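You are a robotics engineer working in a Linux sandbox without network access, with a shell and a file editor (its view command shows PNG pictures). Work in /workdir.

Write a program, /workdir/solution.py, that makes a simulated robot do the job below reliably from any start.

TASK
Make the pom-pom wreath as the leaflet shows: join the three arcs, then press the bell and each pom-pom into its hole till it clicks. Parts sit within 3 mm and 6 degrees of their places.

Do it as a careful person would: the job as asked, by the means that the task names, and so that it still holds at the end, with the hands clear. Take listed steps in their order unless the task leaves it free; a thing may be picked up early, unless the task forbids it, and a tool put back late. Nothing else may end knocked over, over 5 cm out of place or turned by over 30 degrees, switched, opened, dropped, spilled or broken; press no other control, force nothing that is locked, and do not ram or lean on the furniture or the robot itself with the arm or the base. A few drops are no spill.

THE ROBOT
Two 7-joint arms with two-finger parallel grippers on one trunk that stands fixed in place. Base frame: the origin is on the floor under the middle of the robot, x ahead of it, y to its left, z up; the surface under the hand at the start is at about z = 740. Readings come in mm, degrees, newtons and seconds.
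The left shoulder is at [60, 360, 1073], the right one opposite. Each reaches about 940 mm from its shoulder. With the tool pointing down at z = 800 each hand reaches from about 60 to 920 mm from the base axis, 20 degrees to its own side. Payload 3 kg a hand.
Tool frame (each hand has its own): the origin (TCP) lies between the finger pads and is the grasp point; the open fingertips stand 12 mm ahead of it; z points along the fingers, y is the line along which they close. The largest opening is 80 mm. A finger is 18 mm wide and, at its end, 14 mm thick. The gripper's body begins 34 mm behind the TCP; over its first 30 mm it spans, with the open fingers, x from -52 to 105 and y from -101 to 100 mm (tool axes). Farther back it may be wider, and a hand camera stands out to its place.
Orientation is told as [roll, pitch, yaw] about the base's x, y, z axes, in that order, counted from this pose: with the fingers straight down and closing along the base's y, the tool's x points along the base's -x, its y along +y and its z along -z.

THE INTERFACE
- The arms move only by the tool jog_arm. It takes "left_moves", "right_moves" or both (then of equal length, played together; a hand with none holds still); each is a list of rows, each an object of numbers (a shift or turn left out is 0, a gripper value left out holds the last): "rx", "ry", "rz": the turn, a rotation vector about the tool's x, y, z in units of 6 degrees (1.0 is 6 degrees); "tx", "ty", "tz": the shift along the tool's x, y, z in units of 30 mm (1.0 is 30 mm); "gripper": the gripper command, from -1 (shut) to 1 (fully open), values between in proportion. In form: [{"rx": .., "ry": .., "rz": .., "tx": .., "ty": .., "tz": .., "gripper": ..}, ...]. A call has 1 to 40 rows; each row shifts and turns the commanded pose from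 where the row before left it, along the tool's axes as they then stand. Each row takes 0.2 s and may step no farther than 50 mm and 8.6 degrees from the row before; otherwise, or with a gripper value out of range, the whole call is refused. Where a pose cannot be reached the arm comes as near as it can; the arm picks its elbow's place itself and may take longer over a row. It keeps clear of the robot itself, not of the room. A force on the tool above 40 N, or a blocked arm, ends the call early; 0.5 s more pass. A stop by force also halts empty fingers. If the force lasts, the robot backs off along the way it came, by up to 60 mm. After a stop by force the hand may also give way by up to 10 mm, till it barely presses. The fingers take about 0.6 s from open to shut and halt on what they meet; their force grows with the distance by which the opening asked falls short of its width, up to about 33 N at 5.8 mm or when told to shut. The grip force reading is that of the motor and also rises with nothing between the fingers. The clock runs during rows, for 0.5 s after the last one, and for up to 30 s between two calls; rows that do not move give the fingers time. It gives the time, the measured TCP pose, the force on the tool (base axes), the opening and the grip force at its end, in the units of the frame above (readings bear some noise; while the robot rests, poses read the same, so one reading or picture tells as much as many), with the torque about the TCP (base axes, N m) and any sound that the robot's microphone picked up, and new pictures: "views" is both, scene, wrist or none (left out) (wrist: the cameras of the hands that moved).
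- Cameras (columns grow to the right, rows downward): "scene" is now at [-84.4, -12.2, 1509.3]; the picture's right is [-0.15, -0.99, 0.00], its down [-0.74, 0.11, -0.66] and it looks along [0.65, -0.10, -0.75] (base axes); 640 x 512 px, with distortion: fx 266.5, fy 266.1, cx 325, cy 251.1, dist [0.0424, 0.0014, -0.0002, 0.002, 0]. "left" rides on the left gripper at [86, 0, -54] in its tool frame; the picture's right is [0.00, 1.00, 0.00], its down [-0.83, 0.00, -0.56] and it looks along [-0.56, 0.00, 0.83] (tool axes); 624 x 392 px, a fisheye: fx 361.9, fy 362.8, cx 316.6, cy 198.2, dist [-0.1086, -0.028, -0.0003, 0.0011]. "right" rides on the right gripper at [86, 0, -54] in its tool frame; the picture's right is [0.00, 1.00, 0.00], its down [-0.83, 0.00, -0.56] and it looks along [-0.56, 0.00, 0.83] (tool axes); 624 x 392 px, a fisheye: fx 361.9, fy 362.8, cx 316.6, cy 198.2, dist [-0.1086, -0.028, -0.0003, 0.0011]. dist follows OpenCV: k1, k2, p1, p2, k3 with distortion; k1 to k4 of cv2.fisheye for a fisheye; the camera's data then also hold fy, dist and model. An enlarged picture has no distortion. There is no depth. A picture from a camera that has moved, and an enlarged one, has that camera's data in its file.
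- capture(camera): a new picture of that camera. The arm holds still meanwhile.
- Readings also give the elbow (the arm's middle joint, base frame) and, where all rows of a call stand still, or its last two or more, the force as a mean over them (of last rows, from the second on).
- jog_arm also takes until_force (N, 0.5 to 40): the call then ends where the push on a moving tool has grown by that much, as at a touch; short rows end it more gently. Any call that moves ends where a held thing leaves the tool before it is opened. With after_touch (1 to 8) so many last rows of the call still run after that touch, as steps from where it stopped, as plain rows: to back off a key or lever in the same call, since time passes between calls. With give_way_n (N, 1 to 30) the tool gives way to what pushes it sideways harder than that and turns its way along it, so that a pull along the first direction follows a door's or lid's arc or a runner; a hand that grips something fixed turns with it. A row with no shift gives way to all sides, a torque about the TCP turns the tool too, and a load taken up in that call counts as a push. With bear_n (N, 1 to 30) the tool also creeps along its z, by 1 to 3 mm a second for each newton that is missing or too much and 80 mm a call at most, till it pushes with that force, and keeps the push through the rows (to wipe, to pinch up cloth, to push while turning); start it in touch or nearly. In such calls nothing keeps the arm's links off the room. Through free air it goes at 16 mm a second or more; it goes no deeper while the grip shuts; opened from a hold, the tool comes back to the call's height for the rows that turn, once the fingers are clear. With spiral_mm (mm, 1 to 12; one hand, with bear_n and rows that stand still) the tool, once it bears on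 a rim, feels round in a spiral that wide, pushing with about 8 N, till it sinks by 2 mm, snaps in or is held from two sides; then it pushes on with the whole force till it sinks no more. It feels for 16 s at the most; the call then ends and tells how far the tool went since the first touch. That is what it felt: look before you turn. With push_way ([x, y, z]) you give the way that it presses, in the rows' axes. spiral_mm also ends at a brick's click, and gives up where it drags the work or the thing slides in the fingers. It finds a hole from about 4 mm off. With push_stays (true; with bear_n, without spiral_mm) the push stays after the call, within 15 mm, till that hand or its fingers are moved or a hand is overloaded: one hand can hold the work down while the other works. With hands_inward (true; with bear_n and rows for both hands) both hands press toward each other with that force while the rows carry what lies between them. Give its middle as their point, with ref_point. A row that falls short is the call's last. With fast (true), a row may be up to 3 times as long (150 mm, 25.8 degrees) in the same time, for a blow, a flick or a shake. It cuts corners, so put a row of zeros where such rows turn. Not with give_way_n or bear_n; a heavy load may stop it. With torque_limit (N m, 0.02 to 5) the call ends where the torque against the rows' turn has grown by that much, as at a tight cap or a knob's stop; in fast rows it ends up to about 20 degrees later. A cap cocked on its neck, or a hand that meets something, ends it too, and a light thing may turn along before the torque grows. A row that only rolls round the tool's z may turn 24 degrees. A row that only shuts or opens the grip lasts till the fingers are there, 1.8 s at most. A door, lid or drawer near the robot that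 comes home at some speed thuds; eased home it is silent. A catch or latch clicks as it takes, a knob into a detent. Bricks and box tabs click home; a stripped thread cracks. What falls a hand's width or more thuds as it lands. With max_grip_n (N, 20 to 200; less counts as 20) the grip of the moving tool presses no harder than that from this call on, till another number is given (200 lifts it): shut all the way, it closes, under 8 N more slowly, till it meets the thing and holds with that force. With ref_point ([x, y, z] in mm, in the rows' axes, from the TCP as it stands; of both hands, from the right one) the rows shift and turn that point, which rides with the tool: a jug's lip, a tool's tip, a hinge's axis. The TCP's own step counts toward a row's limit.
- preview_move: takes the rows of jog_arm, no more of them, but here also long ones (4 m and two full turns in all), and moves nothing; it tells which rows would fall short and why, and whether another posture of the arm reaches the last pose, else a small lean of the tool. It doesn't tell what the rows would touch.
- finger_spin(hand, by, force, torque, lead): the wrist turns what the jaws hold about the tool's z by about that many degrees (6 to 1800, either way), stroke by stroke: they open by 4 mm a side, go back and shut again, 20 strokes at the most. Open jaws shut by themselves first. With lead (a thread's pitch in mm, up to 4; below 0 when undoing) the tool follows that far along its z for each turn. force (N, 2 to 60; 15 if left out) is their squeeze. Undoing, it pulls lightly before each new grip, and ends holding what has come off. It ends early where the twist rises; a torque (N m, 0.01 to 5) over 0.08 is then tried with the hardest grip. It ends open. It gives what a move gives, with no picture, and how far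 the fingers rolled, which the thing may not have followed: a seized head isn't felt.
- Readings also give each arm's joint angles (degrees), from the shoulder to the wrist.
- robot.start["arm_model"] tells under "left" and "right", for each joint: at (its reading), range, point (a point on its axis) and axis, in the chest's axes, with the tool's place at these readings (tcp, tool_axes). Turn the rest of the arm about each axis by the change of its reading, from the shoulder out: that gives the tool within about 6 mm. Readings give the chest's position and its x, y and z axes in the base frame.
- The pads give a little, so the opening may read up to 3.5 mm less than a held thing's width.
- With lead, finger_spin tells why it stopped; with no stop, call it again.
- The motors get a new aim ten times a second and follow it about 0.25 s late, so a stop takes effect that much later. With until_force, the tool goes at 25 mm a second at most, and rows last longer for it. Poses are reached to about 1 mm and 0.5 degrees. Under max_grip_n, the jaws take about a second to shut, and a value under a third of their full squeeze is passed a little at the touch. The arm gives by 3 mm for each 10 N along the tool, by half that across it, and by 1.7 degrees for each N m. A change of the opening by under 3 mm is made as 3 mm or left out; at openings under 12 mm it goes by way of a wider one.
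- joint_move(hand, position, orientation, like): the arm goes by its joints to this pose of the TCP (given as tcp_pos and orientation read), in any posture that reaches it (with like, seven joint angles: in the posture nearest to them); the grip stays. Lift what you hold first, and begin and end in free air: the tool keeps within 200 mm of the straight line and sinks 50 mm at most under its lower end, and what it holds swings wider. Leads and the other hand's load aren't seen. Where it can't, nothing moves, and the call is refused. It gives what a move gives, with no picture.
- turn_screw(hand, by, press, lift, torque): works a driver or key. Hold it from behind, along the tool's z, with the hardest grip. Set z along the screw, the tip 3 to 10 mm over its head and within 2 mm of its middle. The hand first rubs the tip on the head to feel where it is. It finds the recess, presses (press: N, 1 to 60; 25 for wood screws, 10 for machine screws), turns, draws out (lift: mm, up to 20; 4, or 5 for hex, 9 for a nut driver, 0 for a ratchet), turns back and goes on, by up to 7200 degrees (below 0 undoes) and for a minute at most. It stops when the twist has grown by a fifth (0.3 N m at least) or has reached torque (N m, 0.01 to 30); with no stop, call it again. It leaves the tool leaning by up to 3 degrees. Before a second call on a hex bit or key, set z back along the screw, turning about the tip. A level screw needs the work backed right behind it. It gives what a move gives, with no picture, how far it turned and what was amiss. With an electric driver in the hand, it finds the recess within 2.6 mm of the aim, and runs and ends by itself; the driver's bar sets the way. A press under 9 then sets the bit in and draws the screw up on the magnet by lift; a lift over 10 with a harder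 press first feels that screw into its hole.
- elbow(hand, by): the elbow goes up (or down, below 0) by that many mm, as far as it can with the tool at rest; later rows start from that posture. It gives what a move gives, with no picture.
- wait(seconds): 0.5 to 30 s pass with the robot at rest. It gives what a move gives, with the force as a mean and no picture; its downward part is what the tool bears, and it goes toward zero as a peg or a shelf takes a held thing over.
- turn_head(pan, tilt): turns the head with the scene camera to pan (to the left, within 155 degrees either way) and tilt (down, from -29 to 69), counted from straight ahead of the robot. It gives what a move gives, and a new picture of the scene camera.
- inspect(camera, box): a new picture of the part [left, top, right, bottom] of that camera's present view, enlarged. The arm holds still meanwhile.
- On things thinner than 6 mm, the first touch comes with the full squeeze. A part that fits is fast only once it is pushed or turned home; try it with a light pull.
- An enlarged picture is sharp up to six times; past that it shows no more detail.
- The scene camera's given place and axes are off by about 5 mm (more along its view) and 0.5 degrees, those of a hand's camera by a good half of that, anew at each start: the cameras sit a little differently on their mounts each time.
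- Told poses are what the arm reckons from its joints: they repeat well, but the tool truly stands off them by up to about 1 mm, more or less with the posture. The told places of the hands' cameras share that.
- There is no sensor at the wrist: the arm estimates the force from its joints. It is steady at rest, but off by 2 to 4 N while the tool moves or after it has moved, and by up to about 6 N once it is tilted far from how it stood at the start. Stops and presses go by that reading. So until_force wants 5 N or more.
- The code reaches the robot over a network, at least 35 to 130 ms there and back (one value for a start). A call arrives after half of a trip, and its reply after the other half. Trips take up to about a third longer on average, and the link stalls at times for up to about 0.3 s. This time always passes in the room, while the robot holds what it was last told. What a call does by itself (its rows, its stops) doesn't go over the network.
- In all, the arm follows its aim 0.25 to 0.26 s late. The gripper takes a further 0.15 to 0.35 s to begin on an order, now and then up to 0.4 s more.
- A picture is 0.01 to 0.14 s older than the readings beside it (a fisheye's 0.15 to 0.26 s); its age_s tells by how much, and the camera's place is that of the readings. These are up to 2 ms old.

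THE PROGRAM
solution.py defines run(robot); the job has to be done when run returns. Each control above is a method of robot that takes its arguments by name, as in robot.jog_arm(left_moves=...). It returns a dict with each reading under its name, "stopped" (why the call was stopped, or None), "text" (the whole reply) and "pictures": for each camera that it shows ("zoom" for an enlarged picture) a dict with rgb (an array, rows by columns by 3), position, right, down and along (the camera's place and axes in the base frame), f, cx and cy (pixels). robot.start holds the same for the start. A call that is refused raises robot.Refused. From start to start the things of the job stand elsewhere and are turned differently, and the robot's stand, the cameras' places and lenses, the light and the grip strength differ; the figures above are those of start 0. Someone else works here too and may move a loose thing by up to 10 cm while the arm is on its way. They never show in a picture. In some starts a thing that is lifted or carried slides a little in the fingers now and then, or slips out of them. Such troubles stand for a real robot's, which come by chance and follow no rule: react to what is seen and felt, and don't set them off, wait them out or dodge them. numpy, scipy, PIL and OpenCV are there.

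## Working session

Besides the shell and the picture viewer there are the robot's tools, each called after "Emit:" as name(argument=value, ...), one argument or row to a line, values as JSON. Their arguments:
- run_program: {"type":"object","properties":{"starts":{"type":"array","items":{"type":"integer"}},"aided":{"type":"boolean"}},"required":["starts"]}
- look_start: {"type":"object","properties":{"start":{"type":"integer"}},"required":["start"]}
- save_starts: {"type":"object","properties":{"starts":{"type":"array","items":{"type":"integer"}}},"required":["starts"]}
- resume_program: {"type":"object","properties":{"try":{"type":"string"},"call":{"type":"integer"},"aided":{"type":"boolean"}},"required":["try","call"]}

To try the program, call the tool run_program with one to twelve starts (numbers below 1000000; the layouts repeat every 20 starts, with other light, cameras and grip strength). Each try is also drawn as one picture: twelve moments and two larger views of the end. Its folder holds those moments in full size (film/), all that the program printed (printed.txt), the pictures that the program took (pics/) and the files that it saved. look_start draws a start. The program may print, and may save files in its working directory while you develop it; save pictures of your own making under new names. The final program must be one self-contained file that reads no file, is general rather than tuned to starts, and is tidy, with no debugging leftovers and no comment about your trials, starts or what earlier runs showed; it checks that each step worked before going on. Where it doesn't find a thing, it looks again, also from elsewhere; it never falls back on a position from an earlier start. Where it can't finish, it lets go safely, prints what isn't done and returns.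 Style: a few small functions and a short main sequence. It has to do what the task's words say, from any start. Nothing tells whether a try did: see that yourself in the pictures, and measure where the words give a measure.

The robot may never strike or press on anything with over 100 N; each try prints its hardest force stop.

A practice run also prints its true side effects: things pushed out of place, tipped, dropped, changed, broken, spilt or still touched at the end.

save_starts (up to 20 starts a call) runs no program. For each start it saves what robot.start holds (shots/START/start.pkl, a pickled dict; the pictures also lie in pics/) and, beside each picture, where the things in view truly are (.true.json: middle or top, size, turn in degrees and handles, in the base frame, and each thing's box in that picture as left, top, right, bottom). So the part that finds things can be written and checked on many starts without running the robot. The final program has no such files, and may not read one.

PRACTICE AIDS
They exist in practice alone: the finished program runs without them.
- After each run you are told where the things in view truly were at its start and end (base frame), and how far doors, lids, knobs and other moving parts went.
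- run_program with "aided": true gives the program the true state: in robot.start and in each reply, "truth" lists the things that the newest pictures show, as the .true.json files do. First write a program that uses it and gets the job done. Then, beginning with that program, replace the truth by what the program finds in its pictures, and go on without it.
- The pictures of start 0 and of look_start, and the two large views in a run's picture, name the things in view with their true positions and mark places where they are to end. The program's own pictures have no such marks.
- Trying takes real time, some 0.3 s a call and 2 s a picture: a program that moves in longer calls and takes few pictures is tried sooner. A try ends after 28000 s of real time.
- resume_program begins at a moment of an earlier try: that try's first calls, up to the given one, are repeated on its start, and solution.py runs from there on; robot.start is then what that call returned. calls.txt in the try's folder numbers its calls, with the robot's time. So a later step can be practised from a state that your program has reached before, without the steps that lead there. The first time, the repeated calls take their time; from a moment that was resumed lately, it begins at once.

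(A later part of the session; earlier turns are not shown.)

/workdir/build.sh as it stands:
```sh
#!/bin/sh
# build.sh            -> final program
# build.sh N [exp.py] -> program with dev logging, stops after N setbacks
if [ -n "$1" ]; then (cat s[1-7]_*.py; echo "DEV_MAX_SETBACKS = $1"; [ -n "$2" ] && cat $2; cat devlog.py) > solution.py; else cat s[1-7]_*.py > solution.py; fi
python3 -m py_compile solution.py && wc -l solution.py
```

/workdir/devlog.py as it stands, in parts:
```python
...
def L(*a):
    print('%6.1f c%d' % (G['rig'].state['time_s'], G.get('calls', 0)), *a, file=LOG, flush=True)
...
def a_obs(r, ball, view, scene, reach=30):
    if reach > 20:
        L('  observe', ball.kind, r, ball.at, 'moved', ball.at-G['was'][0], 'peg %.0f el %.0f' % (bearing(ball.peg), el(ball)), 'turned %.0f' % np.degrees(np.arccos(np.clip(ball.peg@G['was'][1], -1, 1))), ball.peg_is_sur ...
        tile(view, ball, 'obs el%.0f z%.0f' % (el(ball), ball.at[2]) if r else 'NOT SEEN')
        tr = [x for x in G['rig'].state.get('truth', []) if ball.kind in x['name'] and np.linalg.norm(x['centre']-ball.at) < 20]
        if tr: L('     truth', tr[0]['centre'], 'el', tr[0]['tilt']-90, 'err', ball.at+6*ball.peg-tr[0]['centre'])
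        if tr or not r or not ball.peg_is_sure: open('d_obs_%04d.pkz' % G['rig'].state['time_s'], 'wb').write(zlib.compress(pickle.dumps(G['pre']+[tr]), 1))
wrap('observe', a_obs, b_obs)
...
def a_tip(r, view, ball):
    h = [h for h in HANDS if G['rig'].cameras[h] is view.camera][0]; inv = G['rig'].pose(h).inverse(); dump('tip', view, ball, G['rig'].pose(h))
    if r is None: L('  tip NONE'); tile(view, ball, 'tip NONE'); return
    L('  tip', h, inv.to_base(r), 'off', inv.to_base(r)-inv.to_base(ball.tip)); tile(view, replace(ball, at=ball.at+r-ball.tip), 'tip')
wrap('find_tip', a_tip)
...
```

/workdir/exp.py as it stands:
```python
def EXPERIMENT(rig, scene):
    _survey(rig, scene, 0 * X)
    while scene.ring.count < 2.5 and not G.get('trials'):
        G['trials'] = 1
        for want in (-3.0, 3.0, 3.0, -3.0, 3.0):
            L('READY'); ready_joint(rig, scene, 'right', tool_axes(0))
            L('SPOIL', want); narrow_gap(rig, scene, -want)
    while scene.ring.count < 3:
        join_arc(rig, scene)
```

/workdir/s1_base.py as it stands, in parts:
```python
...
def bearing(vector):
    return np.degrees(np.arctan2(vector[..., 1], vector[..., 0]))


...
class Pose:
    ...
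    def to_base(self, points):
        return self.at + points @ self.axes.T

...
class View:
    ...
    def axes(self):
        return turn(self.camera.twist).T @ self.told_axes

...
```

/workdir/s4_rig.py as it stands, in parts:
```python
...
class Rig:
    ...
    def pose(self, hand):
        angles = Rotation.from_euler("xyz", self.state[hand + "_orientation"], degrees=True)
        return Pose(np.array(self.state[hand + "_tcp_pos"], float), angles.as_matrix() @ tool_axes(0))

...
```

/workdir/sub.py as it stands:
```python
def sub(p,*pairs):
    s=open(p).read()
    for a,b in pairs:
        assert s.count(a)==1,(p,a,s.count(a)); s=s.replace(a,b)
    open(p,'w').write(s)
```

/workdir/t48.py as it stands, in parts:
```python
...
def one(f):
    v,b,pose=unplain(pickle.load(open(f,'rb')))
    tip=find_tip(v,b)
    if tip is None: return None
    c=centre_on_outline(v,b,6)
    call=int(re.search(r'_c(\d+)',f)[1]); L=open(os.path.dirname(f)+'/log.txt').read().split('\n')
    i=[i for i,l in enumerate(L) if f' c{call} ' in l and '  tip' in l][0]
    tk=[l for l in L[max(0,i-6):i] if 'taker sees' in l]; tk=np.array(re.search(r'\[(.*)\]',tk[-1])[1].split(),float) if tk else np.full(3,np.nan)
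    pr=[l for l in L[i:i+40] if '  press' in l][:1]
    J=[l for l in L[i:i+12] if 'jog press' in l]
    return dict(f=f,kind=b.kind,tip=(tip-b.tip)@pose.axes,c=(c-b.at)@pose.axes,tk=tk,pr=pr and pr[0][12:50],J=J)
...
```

```bash
cd /workdir; for f in runs/03[0-2]_*/log.txt runs/02[5-9]_*/log.txt; do grep -H -B7 -A9 'press False' $f | grep -v 'observe\|grasped\|fit_ball\|unwind' ; done | sed 's/runs\///; s/\/log.txt//; s/jog press//' | cut -c1-150 | grep -v 'fit find' | awk 'length>20' | head -150
```

```text
030_start52- 202.3 c98   taker sees [ 1.8 -0.1  1.1]
030_start52- 217.1 c106   tip left [ 5.  1. 30.] off [0.4 1.  0.4]
030_start52- 223.9 c111     left [ 1.  -1.5  8.2] [-0.   0.1 -0.2] F [-3.5, 0.6, 12.9] w 33.8 
030_start52: 223.9 c111   press False yaw -74
030_start52- 227.8 c114     left [ 0.2 -0.3  9.4] [-0.3 -0.2 -0.1] F [-2.0, 1.2, 14.7] w 33.8 
030_start52: 227.8 c114   press False yaw -74
030_start52- 231.8 c117     left [ 0.4 -0.2  5.6] [ 0.2  0.1 -0.2] F [0.8, 0.2, 7.2] w 33.8 
030_start52- 233.1 c118     left [ 0.5 -0.6  4.1] [ 0.2  0.1 -0.2] F [-2.5, 2.9, 17.0] w 33.8 
030_start52- 234.5 c119     left [ 0.7 -1.1  3.8] [ 0.1  0.  -0.2] F [-4.9, 2.4, 23.1] w 33.8 
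030_start52- 235.7 c120     left [ 0.8 -1.7  3.4] [ 0.  -0.1 -0.1] F [-6.1, 2.6, 26.8] w 34.1 
030_start52- 236.7 c121     left [ 0.9 -2.   3.3] [-0.1 -0.1 -0.1] F [-7.5, 2.2, 30.8] w 34.1 
030_start52: 236.7 c121   press False yaw -74
030_start52- 240.9 c125     left [-0.6 -0.6  3.3] [-0.2 -0.1 -0.1] F [1.7, -0.8, 3.7] w 34.3 
030_start52- 242.3 c126     left [-0.4 -0.6  2. ] [-0.1 -0.  -0.2] F [-2.0, 1.8, 11.9] w 34.3 
030_start52- 243.7 c127     left [ 0.4 -1.2 -1.9] [ 0.1 -0.1 -0.2] F [-1.6, 0.7, 13.6] w 34.3 ['heard: snap']
030_start52- 243.7 c127   press True yaw -74
030_start52- 246.8 c130  aside red [ 699.1 -189.6  759.5] el 0 True
030_start52- 346.6 c185   taker sees [0.2 0.  0.3]
030_start52- 360.3 c192   tip right [ 4.5 -0.  31.6] off [-0.5 -0.  -0.5]
030_start52- 368.6 c197     right [0.7 1.  8.3] [-0.   0.2 -0.2] F [-3.6, 0.6, 12.7] w 37.9 
030_start52: 368.6 c197   press False yaw 166
030_start52- 372.5 c200     right [0.7 0.4 4.9] [-0.1  0.1 -0.1] F [-0.6, 0.2, 4.3] w 37.9 
030_start52- 373.9 c201     right [ 0.5  0.1 -0.7] [-0.  -0.1 -0.1] F [-1.4, -0.5, 6.1] w 37.9 ['heard: snap']
030_start52- 373.9 c201   press True yaw 166
030_start52- 377.0 c204  aside green [ 671.9 -380.   760. ] el -10 True
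030_start52- 483.0 c258   taker sees [-0.8  0.  -0. ]
030_start52- 494.8 c265   tip right [ 4.1 -0.2 31.2] off [-0.9 -0.2 -0.9]
030_start52- 503.3 c270     right [0.6 0.8 8.5] [ 0.  -0.2  0.2] F [-4.1, -2.6, 20.2] w 38.2 
030_start52: 503.3 c270   press False yaw 118
030_start52- 507.2 c273     right [0.2 0.8 4.8] [-0.3 -0.1 -0.2] F [-3.1, -0.1, 5.6] w 38.2 
030_start52- 508.6 c274     right [ 0.5  0.6 -0.9] [-0.2 -0.1 -0.2] F [-2.1, -1.2, 9.2] w 38.2 ['heard: snap']
030_start52- 508.6 c274   press True yaw 118
030_start52- 511.5 c277  aside green [833.4 403.8 759.4] el 5 True
030_start52- 558.0 c298   taker sees [-0.4  0.   0.4]
030_start52- 570.0 c305   tip right [ 4.1  1.  31.3] off [-0.9  1.  -0.8]
030_start52- 576.8 c310     right [0.8 0.5 8.6] [ 0.1  0.  -0.3] F [0.4, 2.3, 5.2] w 38.2 
030_start52: 576.8 c310   press False yaw 47
030_start52- 580.8 c313     right [-0.3 -0.1  5.3] [-0.1 -0.2  0.3] F [-1.2, 1.1, 5.5] w 37.9 
030_start52- 582.1 c314     right [0.1 0.1 0.2] [-0.1 -0.2  0.3] F [-0.9, -0.5, 5.2] w 37.9 ['heard: snap']
030_start52- 582.1 c314   press True yaw 47
030_start52- 600.4 c326   taker sees [ 1.5 -0.1  0.5]
030_start52- 612.2 c333   tip left [ 6.1  0.7 33.1] off [1.1 0.7 1. ]
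030_start52- 686.7 c377   taker sees [-0.8  0.1  0.7]
030_start52- 700.9 c384   tip right [ 5.6 -0.4 32.7] off [ 0.6 -0.4  0.6]
030_start52- 707.7 c389     right [1.  0.9 8.3] [0.2 0.1 0.2] F [-1.9, -1.0, 11.9] w 37.9 
030_start52: 707.7 c389   press False yaw -115
030_start52- 711.6 c392     right [ 0.  -0.1  4.3] [0.1 0.2 0.2] F [-2.0, 0.1, 6.1] w 37.9 
030_start52- 713.0 c393     right [ 0.4  0.8 -0.8] [0.2 0.1 0.2] F [0.2, -1.0, 6.4] w 37.9 ['heard: snap']
030_start52- 713.0 c393   press True yaw -115
030_start52- 739.5 c407   taker sees [-0.5  0.1  1. ]
030_start52- 754.9 c415   tip right [ 5.  -0.5 32.1] off [-0.  -0.5 -0.1]
030_start54- 371.6 c195   taker sees [ 0.6 -0.2  1.1]
030_start54- 385.9 c203   tip left [ 5.2 -0.6 32.3] off [ 0.2 -0.6  0.2]
030_start54- 392.9 c208     left [ 0.8 -0.6  8.5] [-0.2 -0.1  0.1] F [-0.1, 1.7, 12.9] w 38.2 
030_start54: 392.9 c208   press False yaw -15
030_start54- 396.8 c211     left [ 0.9 -0.2  8.9] [0.4 0.2 0.2] F [0.2, 3.9, 13.4] w 38.2 
030_start54: 396.8 c211   press False yaw -15
030_start54- 400.8 c214     left [0.2 0.2 4.4] [-0.   0.  -0.2] F [-1.2, 1.0, 5.3] w 38.2 
030_start54- 402.1 c215     left [ 0.5 -0.3  2.4] [-0.1  0.  -0.2] F [-2.8, 1.6, 12.8] w 38.2 
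030_start54- 403.5 c216     left [ 0.5 -0.4 -1.1] [-0.2 -0.1 -0.2] F [-3.3, 3.5, 17.0] w 38.2 ['heard: snap']
030_start54- 403.5 c216   press True yaw -15
030_start54- 417.1 c223 stand_clear
030_start54- 448.8 c238 survey [([470.0, -20.0], 30, 3, True)] g458,-194 g577,379 g772,362 w437,189 w532,-280 w590,-417 w639,4 w678,43 w841,-356
030_start54- 627.0 c335   taker sees [-1.1 -0.1 -1.3]
030_start54- 639.6 c342   tip right [ 5.7  0.5 32.7] off [0.6 0.5 0.6]
030_start54- 646.5 c347     right [1.  1.2 8.1] [-0.  -0.1  0.1] F [-0.4, -3.7, 13.8] w 37.7 
030_start54: 646.5 c347   press False yaw 135
030_start54- 650.4 c350     right [-0.1  0.3  5.1] [ 0.1 -0.1  0.2] F [0.8, -0.1, 5.3] w 37.7 
030_start54- 651.8 c351     right [0.2 0.7 3.1] [ 0.1 -0.1  0.2] F [-0.8, -0.8, 12.5] w 37.7 
030_start54- 653.2 c352     right [ 0.3  0.5 -0.8] [ 0.1 -0.1  0.2] F [-2.5, -2.9, 17.0] w 37.7 ['heard: snap']
030_start54- 653.2 c352   press True yaw 135
030_start54- 678.1 c364   taker sees [ 0.7 -0.  -0. ]
030_start54- 690.5 c371   tip left [ 4.8  1.5 32. ] off [-0.2  1.5 -0.1]
030_start55- 888.8 c429   taker sees [ 2.7 -0.   0. ]
030_start55- 904.2 c437   tip left [ 5.5  1.  32.6] off [0.5 1.  0.5]
030_start55- 911.0 c442     left [ 0.8 -0.5 10.1] [-0.  -0.   0.1] F [-2.5, 3.8, 16.3] w 38.6 
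030_start55: 911.0 c442   press False yaw -106
030_start55- 915.0 c445     left [ 0.1 -0.4  5.8] [-0.  -0.   0.1] F [1.0, 1.2, 4.7] w 38.6 
030_start55- 916.4 c446     left [-0.  -0.3  2.9] [-0.  -0.   0.1] F [-0.4, 2.0, 12.3] w 38.6 
030_start55- 917.8 c447     left [ 0.1 -0.3 -0.7] [-0.1  0.   0.1] F [-2.8, 3.4, 16.6] w 38.6 ['heard: snap']
030_start55- 917.8 c447   press True yaw -106
030_start55- 946.0 c460   taker sees [ 1.8 -0.1  0.4]
030_start55- 961.1 c468   tip left [ 4.7 -0.1 31.8] off [-0.3 -0.1 -0.3]
030_start57- 405.9 c189   taker sees [-1.1 -0.2  1.3]
030_start57- 418.5 c196   tip left [ 5.5 -0.1 32.5] off [ 0.5 -0.1  0.4]
030_start57- 425.9 c201     left [ 0.4 -0.   7.8] [-0.1 -0.4  0.1] F [-2.8, 0.7, 10.8] w 38.1 
030_start57: 425.9 c201   press False yaw -135
030_start57- 430.3 c204     left [-0.3 -0.2  4.8] [0.2 0.1 0.1] F [-1.4, 0.2, 4.3] w 38.1 
030_start57- 431.8 c205     left [-0.1 -0.2 -0.4] [ 0.2 -0.1  0.1] F [0.0, 0.3, 6.1] w 38.1 ['heard: snap']
030_start57- 431.8 c205   press True yaw -135
030_start57- 456.2 c218   taker sees [-0.2 -0.1  0.7]
030_start57- 473.0 c226   tip left [ 5.2 -0.2 32.2] off [ 0.2 -0.2  0.1]
030_start57- 738.9 c370   taker sees [-1.3 -0.1  0.9]
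030_start57- 753.2 c378   tip left [ 5.8  0.2 32.8] off [0.8 0.2 0.7]
030_start57- 760.5 c383     left [ 0.8 -0.4  7.8] [-0.2 -0.1 -0.2] F [-2.7, -0.2, 11.8] w 38.8 
030_start57: 760.5 c383   press False yaw -45
030_start57- 764.9 c386     left [ 0.7 -0.5  4.8] [0.1 0.  0.4] F [-1.1, -1.2, 3.5] w 38.8 
030_start57- 766.4 c387     left [ 0.5 -0.3 -0.9] [ 0.2 -0.   0.4] F [-1.4, 2.0, 7.1] w 38.8 ['heard: snap']
030_start57- 766.4 c387   press True yaw -33
030_start57- 786.9 c399   taker sees [-0.5  0.2  1.2]
030_start57- 803.9 c407   tip right [ 6.2  0.1 33.2] off [1.2 0.1 1.1]
030_start58- 246.6 c128   taker sees [ 1.1 -0.1  0.3]
030_start58- 257.7 c135   tip left [ 6.   1.1 31. ] off [1.4 1.1 1.4]
030_start58- 265.0 c140     left [ 1.2 -1.5 10.1] [-0.2 -0.4 -0.1] F [-4.2, 0.6, 17.8] w 33.5 
030_start58: 265.0 c140   press False yaw -77
030_start58- 268.9 c143     left [ 0.5 -0.1  4.7] [-0.1 -0.1  0.1] F [1.8, 1.0, 5.3] w 33.5 
030_start58- 270.2 c144     left [ 0.8 -0.1  2.8] [-0.2 -0.   0.1] F [-1.4, 1.3, 14.8] w 33.2 
030_start58- 271.6 c145     left [ 1.2  0.3 -1.2] [-0.2 -0.1  0.1] F [-2.4, 3.2, 15.9] w 33.2 ['heard: snap']
030_start58- 271.6 c145   press True yaw -77
030_start58- 291.4 c157   taker sees [-0.5  0.   0.4]
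030_start58- 302.4 c164   tip right [ 5.   0.7 32.1] off [0.  0.7 0. ]
030_start58- 631.5 c352   taker sees [0.3 0.1 0.6]
030_start58- 643.5 c359   tip right [ 5.2  1.  32.3] off [0.2 1.  0.2]
030_start58- 650.4 c364     right [ 0.6  0.8 10.3] [ 0.3 -0.1  0.4] F [-5.4, -0.7, 19.2] w 38.8 
030_start58: 650.4 c364   press False yaw 73
030_start58- 654.3 c367     right [0.4 0.  4.7] [0.2 0.1 0. ] F [0.1, 2.5, 6.5] w 38.8 
030_start58- 655.6 c368     right [ 0.3 -0.1 -0.8] [0.2 0.2 0.1] F [-3.3, 1.1, 6.8] w 38.8 ['heard: snap']
030_start58- 655.6 c368   press True yaw 73
030_start58- 680.8 c380   taker sees [ 1.1 -0.2  1.3]
030_start58- 693.0 c387   tip left [ 4.7  1.6 31.8] off [-0.3  1.6 -0.3]
031_start60- 212.3 c91   taker sees [-0.8  0.  -0. ]
031_start60- 226.6 c99   tip left [ 4.5  1.4 29.5] off [-0.1  1.4 -0.1]
031_start60- 233.5 c104     left [ 1.  -0.9  8.6] [-0.2  0.1  0.1] F [-2.4, 1.3, 12.7] w 33.0 
031_start60: 233.5 c104   press False yaw -15
031_start60- 237.4 c107     left [ 0.6 -0.9  5. ] [-0.2  0.1  0.1] F [-1.8, 0.2, 5.3] w 33.0 
031_start60- 238.8 c108     left [ 0.9 -1.2 -0.3] [-0.2 -0.   0.2] F [0.4, -1.6, 5.8] w 33.0 ['heard: snap']
031_start60- 238.8 c108   press True yaw -15
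031_start60- 263.2 c122   taker sees [-0.5  0.  -0.3]
031_start60- 276.7 c130   tip left [ 5.6  0.2 32.7] off [0.6 0.2 0.6]
031_start60- 435.9 c204   taker sees [-0.2  0.1  0.9]
031_start60- 449.8 c212   tip right [ 4.8  0.5 31.9] off [-0.2  0.5 -0.2]
031_start60- 456.5 c217     right [-0.4  0.9  8.2] [-0.1 -0.1 -0.1] F [-1.6, -2.4, 16.7] w 37.9 
031_start60: 456.5 c217   press False yaw 45
031_start60- 460.4 c220     right [0.5 0.6 4.8] [ 0.1 -0.  -0.1] F [1.3, 2.7, 6.2] w 37.9 
031_start60- 461.7 c221     right [ 0.6  0.6 -0.6] [ 0.1 -0.  -0.1] F [0.7, 2.3, 7.2] w 37.9 ['heard: snap']
031_start60- 461.7 c221   press True yaw 45
031_start60- 481.0 c233   taker sees [-0.9  0.  -0.3]
031_start60- 497.0 c241   tip left [ 5.7 -0.8 32.8] off [ 0.7 -0.8  0.7]
031_start60- 577.9 c288   taker sees [-1.4  0.1 -0.5]
031_start60- 591.1 c296   tip left [ 4.8  1.1 31.9] off [-0.2  1.1 -0.2]
031_start60- 598.2 c301     left [ 0.1 -0.5  7.9] [ 0.1 -0.2 -0. ] F [-2.4, 1.8, 12.3] w 39.0 
031_start60: 598.2 c301   press False yaw -75
031_start60- 602.3 c304     left [ 0.3 -0.   5. ] [ 0.   0.1 -0.1] F [-1.7, -0.3, 6.2] w 39.0 
031_start60- 603.6 c305     left [ 0.3  0.1 -0.1] [ 0.   0.1 -0.1] F [-2.1, -0.7, 6.3] w 39.0 ['heard: snap']
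031_start60- 603.6 c305   press True yaw -63
031_start60- 629.4 c319   taker sees [-1.4 -0.   0.4]
031_start60- 646.0 c327   tip left [ 6.   0.1 33. ] off [1.  0.1 0.9]
031_start60- 849.1 c445   taker sees [-0.9 -0.1  0.9]
031_start60- 860.0 c452   tip left [ 5.9 -0.3 33. ] off [ 0.9 -0.3  0.9]
031_start60- 866.9 c457     left [ 0.4 -0.8  7.9] [ 0.1 -0.   0.1] F [-2.4, 2.8, 15.3] w 38.7 
```

```bash
cd /workdir && sed -n '/^class Scene/,$p' s2_survey.py | head -190
```

```text
class Scene:
    """What is known of the table. The ring is the hanger arc with what is joined to it so far."""
    fixed: np.ndarray = None
    blocks: list = field(default_factory=list)
    arcs: list = field(default_factory=list)
    balls: list = field(default_factory=list)
    ring: Arc = None
    site: Arc = None
    filled: dict = field(default_factory=dict)
    unclicked: list = field(default_factory=list)
    doubted: list = field(default_factory=list)
    failed_grips: list = field(default_factory=list)

    def is_doubted(self, ball):
        """Whether a close look has found nothing where the survey shows this ball."""
        return any(other.kind == ball.kind and level_distance(other.at, ball.at) < 10 for other in self.doubted)

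    def all_arcs(self):
        return self.arcs + [self.ring] * (self.ring is not None)

    def seated(self):
        return [Ball(kind, self.ring.hole(k) + UP * (RADIUS[kind] + 1), -UP) for k, kind in self.filled.items()]

    def still_loose(self, kind):
        return len(dict(LEAFLET)[kind]) - list(self.filled.values()).count(kind)

    def wood_heights(self, without=()):
        heights = np.full(MAP_SHAPE, TABLE)
        for arc in self.all_arcs():
            if arc not in without:
                heights[footprint([arc.outline()] + [arc.loop()] * arc.has_loop)] = ARC_TOP
        heights[footprint(self.blocks)] = BLOCK_TOP
        return heights

    def heights(self, without=()):
        heights = np.maximum(self.fixed, self.wood_heights(without))
        for ball in self.balls + self.seated():
            if ball not in without:
                for centre, radius in ball.spheres():
                    raise_dome(heights, centre, radius)
        return heights


def raise_dome(heights, centre, radius):
    cells = np.argwhere(disc(radius / CELL + 1)) - int(radius / CELL + 1) + np.rint(to_cells(centre)).astype(int)
    cells = np.clip(cells, 0, np.array(MAP_SHAPE) - 1)
    rise = radius ** 2 - (CELL * np.linalg.norm(cells - to_cells(centre), axis=1)) ** 2
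    np.maximum.at(heights, tuple(cells[rise > 0].T), centre[2] + np.sqrt(rise[rise > 0]))


def height_at(heights, points):
    cells = np.clip(np.rint(to_cells(points)).astype(int), 0, np.array(MAP_SHAPE) - 1)
    return heights[..., cells[..., 0], cells[..., 1]]


def map_wood(scene, high, low, balls):
    hidden = footprint(ball.outline(2) for ball in balls)
    blocks = fit_shapes(closed(is_wood(*high[:2]), 4), hidden, block_outline, range(0, 180, 2), 0.74)
    scene.blocks = [block_outline(*fit) for fit in islice(blocks, 2)]
    red = low[1] > 0.35
    wood = closed(is_wood(*low[:2]) & ~red, 4) & ~footprint(scene.blocks)
    joined = scene.ring.count if scene.ring and scene.ring.count > 1 else 0
    scene.ring = scene.site = spot_ring(scene, wood, red & ~hidden, hidden, balls) if joined else None
    if joined:
        wood &= ~grown(footprint([scene.ring.outline()]), 2)
    scene.arcs = list(islice(spot_arcs(wood, hidden, 1), 3 - joined))
    for arc in scene.arcs:
        arc.has_loop = not joined and bool(height_at(red & ~hidden, arc.loop(8)).mean() > 0.2)


def map_balls(scene, views, patches, busy):
    """Keep the patches that the single views bear out; near a leaflet or another kit that takes more views."""
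    under = scene.wood_heights()
    crowded = opened(closed(busy & ~grown(under > TABLE, 16), 10), 40)

    def trust(ball):
        remote = height_at(crowded, ball.at) or abs(ball.at[1]) > 590 or not 330 < ball.at[0] < 920
        return len(ball.sightings) + ball.peg_is_sure - 2 * remote

    balls = [ball for _, ball in patches if all(level_distance(ball.at, other.at) > 22 for other in scene.seated())]
    for ball in balls:
        ball.at[2] = height_at(under, ball.at) + ball.radius
        study_ball(ball, views, scene)
    balls = sorted((ball for ball in balls if trust(ball) > 0), key=lambda ball: (scene.is_doubted(ball), -trust(ball)))
    scene.balls = [ball for kind in RADIUS
                   for ball in [ball for ball in balls if ball.kind == kind][:scene.still_loose(kind)]]


def map_foreign(scene, coloured, textured, pale):
    """What is neither bare table nor of the kit; a leaflet may show by its print alone."""
    known = (scene.wood_heights() > TABLE) | footprint(ball.outline(2) for ball in scene.balls + scene.seated())
    bulky = opened(coloured & ~known, 25) | opened(closed((coloured | textured) & ~grown(known, 20), 22), 40) & ~known
    paper = ndimage.binary_fill_holes(closed(opened(closed(bulky & pale, 10), 14), 40))
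    scene.fixed = foreign_heights(bulky | opened(coloured & ~grown(known, 14), 8), paper)


def map_table(views, scene):
    """Fill the scene anew from a survey; only the record of what has been assembled is kept."""
    high, _ = fuse(views, BLOCK_TOP, 3.0)
    low, seen = fuse(views, (TABLE + ARC_TOP) / 2, 0.5)
    warm, red, bright, rough = low
    coloured = (abs(warm) > 0.09) | (abs(red) > 0.07) | (bright < -0.6) | ~seen
    patches = list(spot_balls(high))
    map_wood(scene, high, low, [ball for score, ball in patches if score > 0.7])
    map_balls(scene, views, patches, coloured | (rough > 0.01) | (bright > 0.45))
    map_foreign(scene, coloured, rough > 0.008, (warm < 0.3) & (bright > -0.5))
```

```bash
cd /workdir && python3 - <<'E'
from sub import sub
sub('devlog.py',("""    L('  tip', h,""","""    tr = [x for x in G['rig'].state.get('truth', []) if ball.kind in x['name'] and np.linalg.norm(x['centre']-ball.at) < 20]
    if tr: L('  TRUE', ball.kind, h, 'tilt', tr[0]['tilt'], 'yaw', tr[0]['yaw'], 'toolx %.0f' % bearing(G['rig'].pose(h).axes[:, 0]), 'c', inv.to_base(np.array(tr[0]['centre']))-inv.to_base(ball.at+6*ball.peg), 'off', inv.to_base(r)-inv.to_base(ball.tip))
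    L('  tip', h,"""))
E
./build.sh 12
```

```text
1779 solution.py
```

Emit:
run_program(
  starts=[82,81,70,62,112,114],
  aided=true,
)

```text
start 82: the program ran to its end; ended at 1148 s after 619 calls; force stops 0; side effects: none; picture: runs/041_start82/film.png
truly, at the start (base frame, mm): hanger arc middle [671.0, -9.0, 746.0], turned 1.0 degrees; wreath arc middle [599.0, 152.0, 746.0], turned -4.0 degrees; wreath arc middle [584.0, -126.0, 746.0], turned -178.0 degrees; big white pom-pom middle [370.0, 274.0, 757.0], turned -161.0 degrees; wreath bell middle [725.0, -345.0, 758.0], turned 148.0 degrees; big white pom-pom middle [519.0, -17.0, 757.0], turned 108.0 degrees; big green pom-pom middle [563.0, -384.0, 760.0], turned 165.0 degrees; big white pom-pom middle [668.0, -185.0, 761.0], turned 140.0 degrees; big red pom-pom middle [722.0, 189.0, 760.0], turned 34.0 degrees; big white pom-pom middle [621.0, 174.0, 772.0], turned -3.0 degrees; big green pom-pom middle [573.0, 57.0, 757.0], turned 14.0 degrees; big white pom-pom middle [733.0, -280.0, 760.0], turned 36.0 degrees; big red pom-pom middle [453.0, -157.0, 760.0], turned 171.0 degrees; big white pom-pom middle [598.0, -183.0, 757.0], turned 115.0 degrees; big green pom-pom middle [546.0, 425.0, 760.0], turned -23.0 degrees; pom-pom block middle [595.0, -270.0, 751.0], turned -90.0 degrees
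truly, at the end (base frame, mm): hanger arc middle [477.0, 50.0, 746.0], turned -55.0 degrees; wreath arc middle [349.0, 36.0, 746.0], turned 64.0 degrees; wreath arc middle [418.0, -63.0, 746.0], turned -176.0 degrees; big white pom-pom middle [383.0, 89.0, 768.0], turned 65.0 degrees; wreath bell middle [495.0, 36.0, 766.0], turned -85.0 degrees; big white pom-pom middle [325.0, 22.0, 768.0], turned 98.0 degrees; big green pom-pom middle [479.0, -52.0, 768.0], turned -141.0 degrees; big white pom-pom middle [441.0, -77.0, 768.0], turned -177.0 degrees; big red pom-pom middle [396.0, -81.0, 768.0], turned 165.0 degrees; big white pom-pom middle [469.0, 73.0, 768.0], turned 126.0 degrees; big green pom-pom middle [329.0, -23.0, 768.0], turned 5.0 degrees; big white pom-pom middle [498.0, -10.0, 768.0], turned -114.0 degrees; big red pom-pom middle [345.0, 63.0, 768.0], turned -131.0 degrees; big white pom-pom middle [356.0, -61.0, 768.0], turned -48.0 degrees; big green pom-pom middle [428.0, 92.0, 768.0], turned 157.0 degrees; turned post middle [583.0, -477.0, 825.0], turned -90.0 degrees
Setback: the peg met neither its hole nor the wood beside it.
The wreath is made.
time 1148.1 misses 12

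start 81: the program ran to its end; ended at 1007 s after 507 calls; force stops 0; side effects: none; picture: runs/041_start81/film.png
truly, at the start (base frame, mm): hanger arc middle [676.0, -109.0, 746.0], turned -75.0 degrees; wreath arc middle [531.0, 29.0, 746.0], turned 21.0 degrees; wreath arc middle [600.0, -282.0, 746.0], turned 175.0 degrees; big white pom-pom middle [620.0, 111.0, 760.0], turned 162.0 degrees; wreath bell middle [627.0, -533.0, 758.0], turned 123.0 degrees; big white pom-pom middle [425.0, -45.0, 760.0], turned 72.0 degrees; big green pom-pom middle [538.0, -556.0, 760.0], turned -151.0 degrees; big white pom-pom middle [436.0, -292.0, 760.0], turned -159.0 degrees; big red pom-pom middle [749.0, -45.0, 757.0], turned 64.0 degrees; big white pom-pom middle [626.0, -34.0, 772.0], turned 103.0 degrees; big green pom-pom middle [350.0, 96.0, 757.0], turned 76.0 degrees; big white pom-pom middle [752.0, -479.0, 760.0], turned -17.0 degrees; big red pom-pom middle [720.0, -402.0, 760.0], turned 13.0 degrees; big white pom-pom middle [649.0, -296.0, 772.0], turned 21.0 degrees; big green pom-pom middle [556.0, -145.0, 760.0], turned -118.0 degrees; pom-pom block middle [513.0, 174.0, 751.0], turned -71.0 degrees
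truly, at the end (base frame, mm): hanger arc middle [412.0, -159.0, 746.0], turned 179.0 degrees; wreath arc middle [474.0, -46.0, 746.0], turned -61.0 degrees; wreath arc middle [354.0, -45.0, 746.0], turned 59.0 degrees; big white pom-pom middle [392.0, 5.0, 768.0], turned 0.0 degrees; wreath bell middle [389.0, -165.0, 766.0], turned -16.0 degrees; big white pom-pom middle [498.0, -104.0, 768.0], turned 67.0 degrees; big green pom-pom middle [329.0, -102.0, 768.0], turned -5.0 degrees; big white pom-pom middle [435.0, -165.0, 768.0], turned -165.0 degrees; big red pom-pom middle [352.0, -17.0, 768.0], turned 83.0 degrees; big white pom-pom middle [477.0, -19.0, 768.0], turned -61.0 degrees; big green pom-pom middle [438.0, 5.0, 768.0], turned 179.0 degrees; big white pom-pom middle [329.0, -57.0, 768.0], turned -106.0 degrees; big red pom-pom middle [499.0, -58.0, 768.0], turned -76.0 degrees; big white pom-pom middle [351.0, -142.0, 768.0], turned -52.0 degrees; big green pom-pom middle [474.0, -143.0, 768.0], turned -133.0 degrees; tall fir tree middle [490.0, 520.0, 798.0], turned -90.0 degrees
Setback: the green pom-pom is not where it was seen.
The wreath is made.
time 1007.2 misses 0

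start 70: the program ran to its end; ended at 938 s after 507 calls; force stops 0; side effects: none; picture: runs/041_start70/film.png
truly, at the start (base frame, mm): hanger arc middle [786.0, -3.0, 746.0], turned -82.0 degrees; wreath arc middle [608.0, 87.0, 746.0], turned -7.0 degrees; wreath arc middle [684.0, -176.0, 746.0], turned -178.0 degrees; big white pom-pom middle [821.0, 51.0, 760.0], turned 160.0 degrees; wreath bell middle [649.0, -402.0, 758.0], turned -166.0 degrees; big white pom-pom middle [647.0, 355.0, 760.0], turned -152.0 degrees; big green pom-pom middle [848.0, -299.0, 760.0], turned 105.0 degrees; big white pom-pom middle [747.0, -405.0, 760.0], turned -177.0 degrees; big red pom-pom middle [853.0, 165.0, 760.0], turned 90.0 degrees; big white pom-pom middle [493.0, 165.0, 760.0], turned 42.0 degrees; big green pom-pom middle [632.0, 113.0, 772.0], turned 113.0 degrees; big white pom-pom middle [693.0, -208.0, 772.0], turned 156.0 degrees; big red pom-pom middle [824.0, -242.0, 760.0], turned -171.0 degrees; big white pom-pom middle [542.0, -235.0, 760.0], turned 95.0 degrees; big green pom-pom middle [683.0, -140.0, 757.0], turned 61.0 degrees; pom-pom block middle [695.0, 260.0, 751.0], turned -90.0 degrees
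truly, at the end (base frame, mm): hanger arc middle [544.0, -78.0, 746.0], turned -120.0 degrees; wreath arc middle [475.0, 30.0, 746.0], turned 1.0 degrees; wreath arc middle [416.0, -75.0, 746.0], turned 121.0 degrees; big white pom-pom middle [537.0, 24.0, 768.0], turned 121.0 degrees; wreath bell middle [538.0, -101.0, 765.0], turned -78.0 degrees; big white pom-pom middle [498.0, -124.0, 769.0], turned 4.0 degrees; big green pom-pom middle [454.0, -125.0, 768.0], turned -26.0 degrees; big white pom-pom middle [414.0, -103.0, 768.0], turned -44.0 degrees; big red pom-pom middle [391.0, -63.0, 768.0], turned -49.0 degrees; big white pom-pom middle [561.0, -61.0, 768.0], turned 75.0 degrees; big green pom-pom middle [561.0, -16.0, 768.0], turned 92.0 degrees; big white pom-pom middle [452.0, 45.0, 768.0], turned -179.0 degrees; big red pom-pom middle [498.0, 46.0, 768.0], turned -15.0 degrees; big white pom-pom middle [390.0, -18.0, 768.0], turned -105.0 degrees; big green pom-pom middle [413.0, 22.0, 768.0], turned -28.0 degrees; little fir figure middle [625.0, -527.0, 788.0], turned -90.0 degrees
Setback: the red pom-pom is not where it was seen.
The wreath is made.
time 938.2 misses 6

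start 62: the program ran to its end; ended at 1003 s after 547 calls; force stops 0; side effects: none; picture: runs/041_start62/film.png
truly, at the start (base frame, mm): hanger arc middle [671.0, -9.0, 746.0], turned 1.0 degrees; wreath arc middle [599.0, 152.0, 746.0], turned -4.0 degrees; wreath arc middle [584.0, -126.0, 746.0], turned -178.0 degrees; big white pom-pom middle [370.0, 274.0, 757.0], turned -161.0 degrees; wreath bell middle [725.0, -345.0, 758.0], turned 148.0 degrees; big white pom-pom middle [519.0, -17.0, 757.0], turned 108.0 degrees; big green pom-pom middle [563.0, -384.0, 760.0], turned 165.0 degrees; big white pom-pom middle [668.0, -185.0, 761.0], turned 140.0 degrees; big red pom-pom middle [722.0, 189.0, 760.0], turned 34.0 degrees; big white pom-pom middle [621.0, 174.0, 772.0], turned -3.0 degrees; big green pom-pom middle [573.0, 57.0, 757.0], turned 14.0 degrees; big white pom-pom middle [733.0, -280.0, 760.0], turned 36.0 degrees; big red pom-pom middle [453.0, -157.0, 760.0], turned 171.0 degrees; big white pom-pom middle [598.0, -183.0, 757.0], turned 115.0 degrees; big green pom-pom middle [546.0, 425.0, 760.0], turned -23.0 degrees; pom-pom block middle [492.0, 299.0, 751.0], turned -95.0 degrees
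truly, at the end (base frame, mm): hanger arc middle [485.0, 40.0, 746.0], turned -59.0 degrees; wreath arc middle [357.0, 33.0, 746.0], turned 61.0 degrees; wreath arc middle [419.0, -70.0, 746.0], turned -179.0 degrees; big white pom-pom middle [394.0, 84.0, 769.0], turned 63.0 degrees; wreath bell middle [503.0, 23.0, 766.0], turned -75.0 degrees; big white pom-pom middle [442.0, -86.0, 768.0], turned 60.0 degrees; big green pom-pom middle [333.0, -25.0, 768.0], turned -77.0 degrees; big white pom-pom middle [332.0, 20.0, 768.0], turned -119.0 degrees; big red pom-pom middle [396.0, -86.0, 768.0], turned 179.0 degrees; big white pom-pom middle [479.0, 63.0, 768.0], turned 131.0 degrees; big green pom-pom middle [439.0, 85.0, 768.0], turned 59.0 degrees; big white pom-pom middle [357.0, -64.0, 768.0], turned -61.0 degrees; big red pom-pom middle [354.0, 60.0, 768.0], turned -134.0 degrees; big white pom-pom middle [504.0, -22.0, 768.0], turned -116.0 degrees; big green pom-pom middle [481.0, -62.0, 768.0], turned 31.0 degrees; turned post middle [583.0, -477.0, 825.0], turned -90.0 degrees
The wreath is made.
time 1002.5 misses 9

start 112: the program ran to its end; ended at 920 s after 490 calls; force stops 0; side effects: none; picture: runs/041_start112/film.png
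truly, at the start (base frame, mm): hanger arc middle [776.0, 40.0, 746.0], turned -75.0 degrees; wreath arc middle [604.0, 122.0, 746.0], turned -7.0 degrees; wreath arc middle [684.0, -126.0, 746.0], turned -178.0 degrees; big white pom-pom middle [669.0, 126.0, 772.0], turned -104.0 degrees; wreath bell middle [844.0, -241.0, 758.0], turned 78.0 degrees; big white pom-pom middle [586.0, 160.0, 772.0], turned 32.0 degrees; big green pom-pom middle [676.0, -386.0, 760.0], turned -56.0 degrees; big white pom-pom middle [785.0, -176.0, 760.0], turned 140.0 degrees; big red pom-pom middle [825.0, 291.0, 760.0], turned 53.0 degrees; big white pom-pom middle [678.0, 5.0, 760.0], turned 126.0 degrees; big green pom-pom middle [834.0, 396.0, 760.0], turned -74.0 degrees; big white pom-pom middle [830.0, -357.0, 760.0], turned -30.0 degrees; big red pom-pom middle [692.0, -191.0, 759.0], turned -88.0 degrees; big white pom-pom middle [542.0, -220.0, 760.0], turned -86.0 degrees; big green pom-pom middle [807.0, 178.0, 760.0], turned 75.0 degrees; pom-pom block middle [695.0, -270.0, 751.0], turned -90.0 degrees
truly, at the end (base frame, mm): hanger arc middle [541.0, 1.0, 746.0], turned -59.0 degrees; wreath arc middle [413.0, -6.0, 746.0], turned 61.0 degrees; wreath arc middle [475.0, -109.0, 746.0], turned -179.0 degrees; big white pom-pom middle [534.0, 24.0, 769.0], turned 122.0 degrees; wreath bell middle [558.0, -16.0, 766.0], turned -49.0 degrees; big white pom-pom middle [388.0, -18.0, 768.0], turned -119.0 degrees; big green pom-pom middle [495.0, 46.0, 768.0], turned -27.0 degrees; big white pom-pom middle [497.0, -124.0, 768.0], turned -164.0 degrees; big red pom-pom middle [452.0, -125.0, 768.0], turned -118.0 degrees; big white pom-pom middle [412.0, -103.0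, 768.0], turned 136.0 degrees; big green pom-pom middle [537.0, -100.0, 768.0], turned 60.0 degrees; big white pom-pom middle [559.0, -61.0, 768.0], turned 153.0 degrees; big red pom-pom middle [410.0, 22.0, 768.0], turned -89.0 degrees; big white pom-pom middle [449.0, 45.0, 768.0], turned -163.0 degrees; big green pom-pom middle [389.0, -63.0, 768.0], turned 121.0 degrees; little fir figure middle [625.0, -477.0, 788.0], turned -90.0 degrees
Setback: the fingers shut to 0 mm, not to 40.
The wreath is made.
time 920.1 misses 0

start 114: the program ran to its end; ended at 1004 s after 537 calls; force stops 0; side effects: none; picture: runs/041_start114/film.png
truly, at the start (base frame, mm): hanger arc middle [776.0, -10.0, 746.0], turned -75.0 degrees; wreath arc middle [674.0, 125.0, 746.0], turned 0.0 degrees; wreath arc middle [684.0, -176.0, 746.0], turned -178.0 degrees; big white pom-pom middle [672.0, 44.0, 757.0], turned 42.0 degrees; wreath bell middle [596.0, -228.0, 755.0], turned -159.0 degrees; big white pom-pom middle [639.0, -2.0, 760.0], turned -87.0 degrees; big green pom-pom middle [535.0, -193.0, 760.0], turned -104.0 degrees; big white pom-pom middle [595.0, -424.0, 760.0], turned -47.0 degrees; big red pom-pom middle [511.0, 325.0, 760.0], turned -141.0 degrees; big white pom-pom middle [621.0, 108.0, 772.0], turned -148.0 degrees; big green pom-pom middle [776.0, 369.0, 760.0], turned 69.0 degrees; big white pom-pom middle [835.0, -362.0, 760.0], turned -142.0 degrees; big red pom-pom middle [861.0, -252.0, 757.0], turned -74.0 degrees; big white pom-pom middle [685.0, -230.0, 762.0], turned -86.0 degrees; big green pom-pom middle [776.0, 24.0, 772.0], turned -39.0 degrees; pom-pom block middle [590.0, 253.0, 751.0], turned -86.0 degrees
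truly, at the end (base frame, mm): hanger arc middle [541.0, 39.0, 746.0], turned -61.0 degrees; wreath arc middle [413.0, 38.0, 746.0], turned 59.0 degrees; wreath arc middle [471.0, -68.0, 746.0], turned 179.0 degrees; big white pom-pom middle [556.0, -23.0, 768.0], turned -64.0 degrees; wreath bell middle [558.0, 22.0, 766.0], turned -92.0 degrees; big white pom-pom middle [451.0, 87.0, 768.0], turned -166.0 degrees; big green pom-pom middle [497.0, 86.0, 768.0], turned -12.0 degrees; big white pom-pom middle [409.0, -59.0, 768.0], turned 14.0 degrees; big red pom-pom middle [411.0, 65.0, 768.0], turned 30.0 degrees; big white pom-pom middle [493.0, -84.0, 768.0], turned 26.0 degrees; big green pom-pom middle [533.0, -62.0, 768.0], turned 39.0 degrees; big white pom-pom middle [387.0, 26.0, 768.0], turned -108.0 degrees; big red pom-pom middle [448.0, -83.0, 768.0], turned -94.0 degrees; big white pom-pom middle [535.0, 63.0, 768.0], turned -41.0 degrees; big green pom-pom middle [386.0, -19.0, 768.0], turned 98.0 degrees; little fir figure middle [625.0, -527.0, 788.0], turned -90.0 degrees
Setback: the arm was stopped: stopped in row 9 (right hand): the held thing left the tool; the commanded pose is now the measured one.
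Setback: the arm was stopped: stopped in row 8 (right hand): the held thing left the tool; the commanded pose is now the measured one.
The wreath is made.
time 1004.2 misses 3
```

```bash
cd /workdir && cp final_038.py solution.py; grep -h TRUE runs/041_*/log.txt | cut -c13- | awk '{$1="";print}' | sort -k4 -n -r | head -80
```

```text
 bell left tilt 16 yaw -67.0 toolx 105 c [ 3.4 -0.3 -0.9] off [ 3. -1.3 2.8]
 white left tilt 11 yaw -40.0 toolx 133 c [ 0.9 -0.3 -2.8] off [-3.9 1. -3.5]
 white right tilt 7 yaw 75.0 toolx -164 c [ 2.3 -0.1 0.8] off [2. 0.6 1.8]
 green left tilt 4 yaw 4.0 toolx 109 c [0.9 0.2 1.4] off [-0.7 -0.3 -0.6]
 white right tilt 3 yaw 68.0 toolx -105 c [-1.1 0.2 0.8] off [-1.1 0.5 -1. ]
 white left tilt 3 yaw -48.0 toolx 139 c [0.6 0.5 1.5] off [1.5 0.9 1.4]
 red left tilt 3 yaw 84.0 toolx 45 c [2.4 0.4 0.1] off [0.4 0.7 0.4]
 green right tilt 3 yaw 156.0 toolx -12 c [ 0.5 0. -0.3] off [-0.6 0.4 -0.6]
 bell right tilt 3 yaw -87.0 toolx -72 c [ 0.4 -0.8 -0.3] off [0.6 1.4 0.5]
 white right tilt 2 yaw 126.0 toolx -42 c [ 0.4 -0.5 -1.1] off [-0.7 0.1 -0.6]
 white right tilt 2 yaw 121.0 toolx -44 c [ 0.9 -0.2 0.8] off [0.8 0.5 0.8]
 white right tilt 2 yaw 121.0 toolx -44 c [ 0.6 -0.3 -1.2] off [0.3 1. 0.3]
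 white left tilt 2 yaw 61.0 toolx 16 c [1.2 0.4 1.4] off [ 1.4 -0. 1.3]
 white left tilt 2 yaw -52.0 toolx 135 c [ 1.6 0.2 -0.9] off [ 0. -0.6 0. ]
 white left tilt 2 yaw -44.0 toolx 136 c [2.1 0.3 0.6] off [ 0.8 -0.8 0.7]
 white left tilt 2 yaw -165.0 toolx 15 c [1.3 0.2 1.9] off [0.4 0.8 0.3]
 white left tilt 2 yaw -164.0 toolx 16 c [ 2. -0. 1.7] off [0.9 1. 0.9]
 white left tilt 2 yaw -164.0 toolx 16 c [ 0.6 -0.1 1.2] off [0.2 1.1 0.2]
 white left tilt 2 yaw -120.0 toolx 76 c [ 0.8 0.4 -0.6] off [-0. 1.2 0. ]
 white left tilt 2 yaw -119.0 toolx 76 c [ 0.8 -0. 0.6] off [1. 1.5 1. ]
 white left tilt 2 yaw -117.0 toolx 79 c [ 1.2 -1. -0.1] off [-0.3 -0.2 -0.3]
 white left tilt 2 yaw -107.0 toolx 74 c [ 0.6 -0.2 1.6] off [1.2 1. 1.1]
 white left tilt 2 yaw -105.0 toolx 75 c [ 2.9 -0.2 0.1] off [ 0.5 -0.3 0.5]
 green right tilt 2 yaw 59.0 toolx -135 c [ 0.4 -0.4 1.5] off [ 0.6 -0.1 0.6]
 green right tilt 2 yaw 31.0 toolx -134 c [ 2.3 0.2 -0.2] off [-0.4 0.4 -0.4]
 green left tilt 2 yaw 58.0 toolx 166 c [ 1.5 -0.1 0.2] off [-0.4 0.6 -0.3]
 green left tilt 2 yaw -4.0 toolx 105 c [ 1. -0.1 1.1] off [ 0.3 -1.2 0.3]
 green left tilt 2 yaw -27.0 toolx 46 c [ 1.3 -0.5 -0.4] off [-0.2 -0.2 -0.2]
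 green left tilt 2 yaw -142.0 toolx 48 c [ 1.5 -0.6 0.5] off [ 0.1 -1.3 0.1]
 green left tilt 2 yaw -131.0 toolx 45 c [1.9 0.1 0.3] off [-0.2 -0.2 -0.2]
 bell left tilt 2 yaw -93.0 toolx 103 c [ 0.3 -0.3 1.2] off [0.5 1.4 0.5]
 bell left tilt 2 yaw -75.0 toolx 106 c [ 0.4 -0. 0.5] off [-0.1 0.9 -0. ]
 white right tilt 1 yaw 76.0 toolx -104 c [-0.4 0.2 1.1] off [0.1 0.2 0.1]
 white right tilt 1 yaw 64.0 toolx -161 c [-0.7 -0.4 -0.4] off [-0.1 -0.4 -0.1]
 white right tilt 1 yaw 4.0 toolx -164 c [ 1.9 -0.5 -1. ] off [-0.2 0. -0.2]
 white right tilt 1 yaw 25.0 toolx -167 c [ 0.9 -0.2 -0.6] off [-0.7 0.8 -0.7]
 white right tilt 1 yaw 136.0 toolx -45 c [ 1.2 -0.6 0.8] off [0.8 0.4 0.8]
 white right tilt 1 yaw 131.0 toolx -44 c [-0.1 0.3 1.9] off [ 0.7 -0.4 0.6]
 white right tilt 1 yaw 1.0 toolx -165 c [ 1.6 -0.4 0.5] off [ 0.5 -0.2 0.5]
 white right tilt 1 yaw -63.0 toolx -107 c [ 1.5 -0.3 1.5] off [ 0.2 -0.1 0.2]
 white right tilt 1 yaw -119.0 toolx 64 c [ 0.3 -0.2 0.6] off [0.2 1. 0.2]
 white left tilt 1 yaw 98.0 toolx 79 c [1.9 0.1 1.1] off [ 0.5 -1. 0.5]
 white left tilt 1 yaw 153.0 toolx 76 c [1.8 0.2 0.3] off [ 0.2 -0.1 0.2]
 white left tilt 1 yaw 14.0 toolx -47 c [0.2 0.7 0.5] off [ 0.2 -0.6 0.2]
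 white left tilt 1 yaw -61.0 toolx 135 c [0.6 0.2 1.1] off [ 0.5 -0.6 0.5]
 white left tilt 1 yaw -60.0 toolx 136 c [ 1.6 -0.3 0.4] off [-0.2 0.9 -0.1]
 white left tilt 1 yaw -178.0 toolx 17 c [ 0.8 -0.8 0.7] off [0.1 0.9 0.1]
 white left tilt 1 yaw -177.0 toolx 19 c [ 1.7 -0.7 0.4] off [-0.1 -1.3 -0. ]
 white left tilt 1 yaw -166.0 toolx 13 c [ 0.1 -0.1 0.1] off [0.8 0.7 0.7]
 white left tilt 1 yaw -114.0 toolx 79 c [ 1.7 -0.3 1.2] off [ 0.9 -0.3 0.8]
 white left tilt 1 yaw -105.0 toolx 76 c [1.5 0.4 2.3] off [ 0.4 -0.3 0.4]
 red right tilt 1 yaw 29.0 toolx -137 c [1.2 0.1 0.1] off [-0.6 0.7 -0.6]
 red right tilt 1 yaw 180.0 toolx -14 c [ 1.7 0.6 -1.2] off [ 0.2 -0.2 0.2]
 red right tilt 1 yaw 165.0 toolx -12 c [-1.8 0.3 2.4] off [0.2 0.2 0.2]
 red right tilt 1 yaw -117.0 toolx -14 c [ 1.3 -0. -0.1] off [0.5 0.9 0.5]
 red left tilt 1 yaw -95.0 toolx 162 c [ 1.7 -0.2 0.2] off [0.1 1.1 0.1]
 red left tilt 1 yaw -90.0 toolx 45 c [ 1.3 0.4 -0. ] off [0. 0.7 0.1]
 red left tilt 1 yaw -76.0 toolx 105 c [ 1.4 -0.4 1.5] off [ 0.7 -0.8 0.7]
 red left tilt 1 yaw -134.0 toolx 46 c [ 1.1 -0.1 0.3] off [1.2 0.8 1.1]
 red left tilt 1 yaw -132.0 toolx 48 c [ 2. -0.5 0.6] off [ 0.5 -0.2 0.4]
 green right tilt 1 yaw 98.0 toolx -65 c [ 1.6 0.2 -0.1] off [ 0.3 -0.8 0.2]
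 green right tilt 1 yaw 92.0 toolx -75 c [0.4 0.4 0.5] off [0. 1.1 0. ]
 green right tilt 1 yaw 38.0 toolx -137 c [1.2 0.1 0.5] off [-0.4 0.6 -0.4]
 green right tilt 1 yaw 133.0 toolx -63 c [ 0.8 0.2 -0.1] off [0. 1.3 0. ]
 green left tilt 1 yaw 179.0 toolx 164 c [1.4 0.4 0.7] off [ 0.4 -1.1 0.4]
 green left tilt 1 yaw -76.0 toolx 106 c [ 0.8 -0.2 1.2] off [0.7 1.3 0.7]
 green left tilt 1 yaw -12.0 toolx 163 c [0.1 0.2 1.7] off [0. 0.7 0.1]
 bell left tilt 1 yaw -70.0 toolx 105 c [1.2 0.2 2. ] off [0.6 0.1 0.6]
 bell left tilt 1 yaw -51.0 toolx 105 c [0.7 0.5 0.7] off [ 0.2 -0.6 0.2]
 bell left tilt 1 yaw -16.0 toolx 165 c [ 0.2 -0. 2.3] off [ 0.4 -0. 0.4]
 red right tilt 0 yaw -61.0 toolx -75 c [0.7 0.7 0.1] off [0.2 1. 0.2]
 red left tilt 0 yaw -15.0 toolx 166 c [ 1. -0.2 0.5] off [ 0.7 -0.6 0.6]
 green left tilt 0 yaw -28.0 toolx 165 c [ 0.6 -0.3 0.2] off [0.2 0. 0.2]
 green left tilt 0 yaw -26.0 toolx 166 c [0.9 0.4 1. ] off [ 0.5 -0.4 0.4]
 bell left tilt 0 yaw -78.0 toolx 46 c [1.7 0.2 0.6] off [0.2 0.5 0.2]
```

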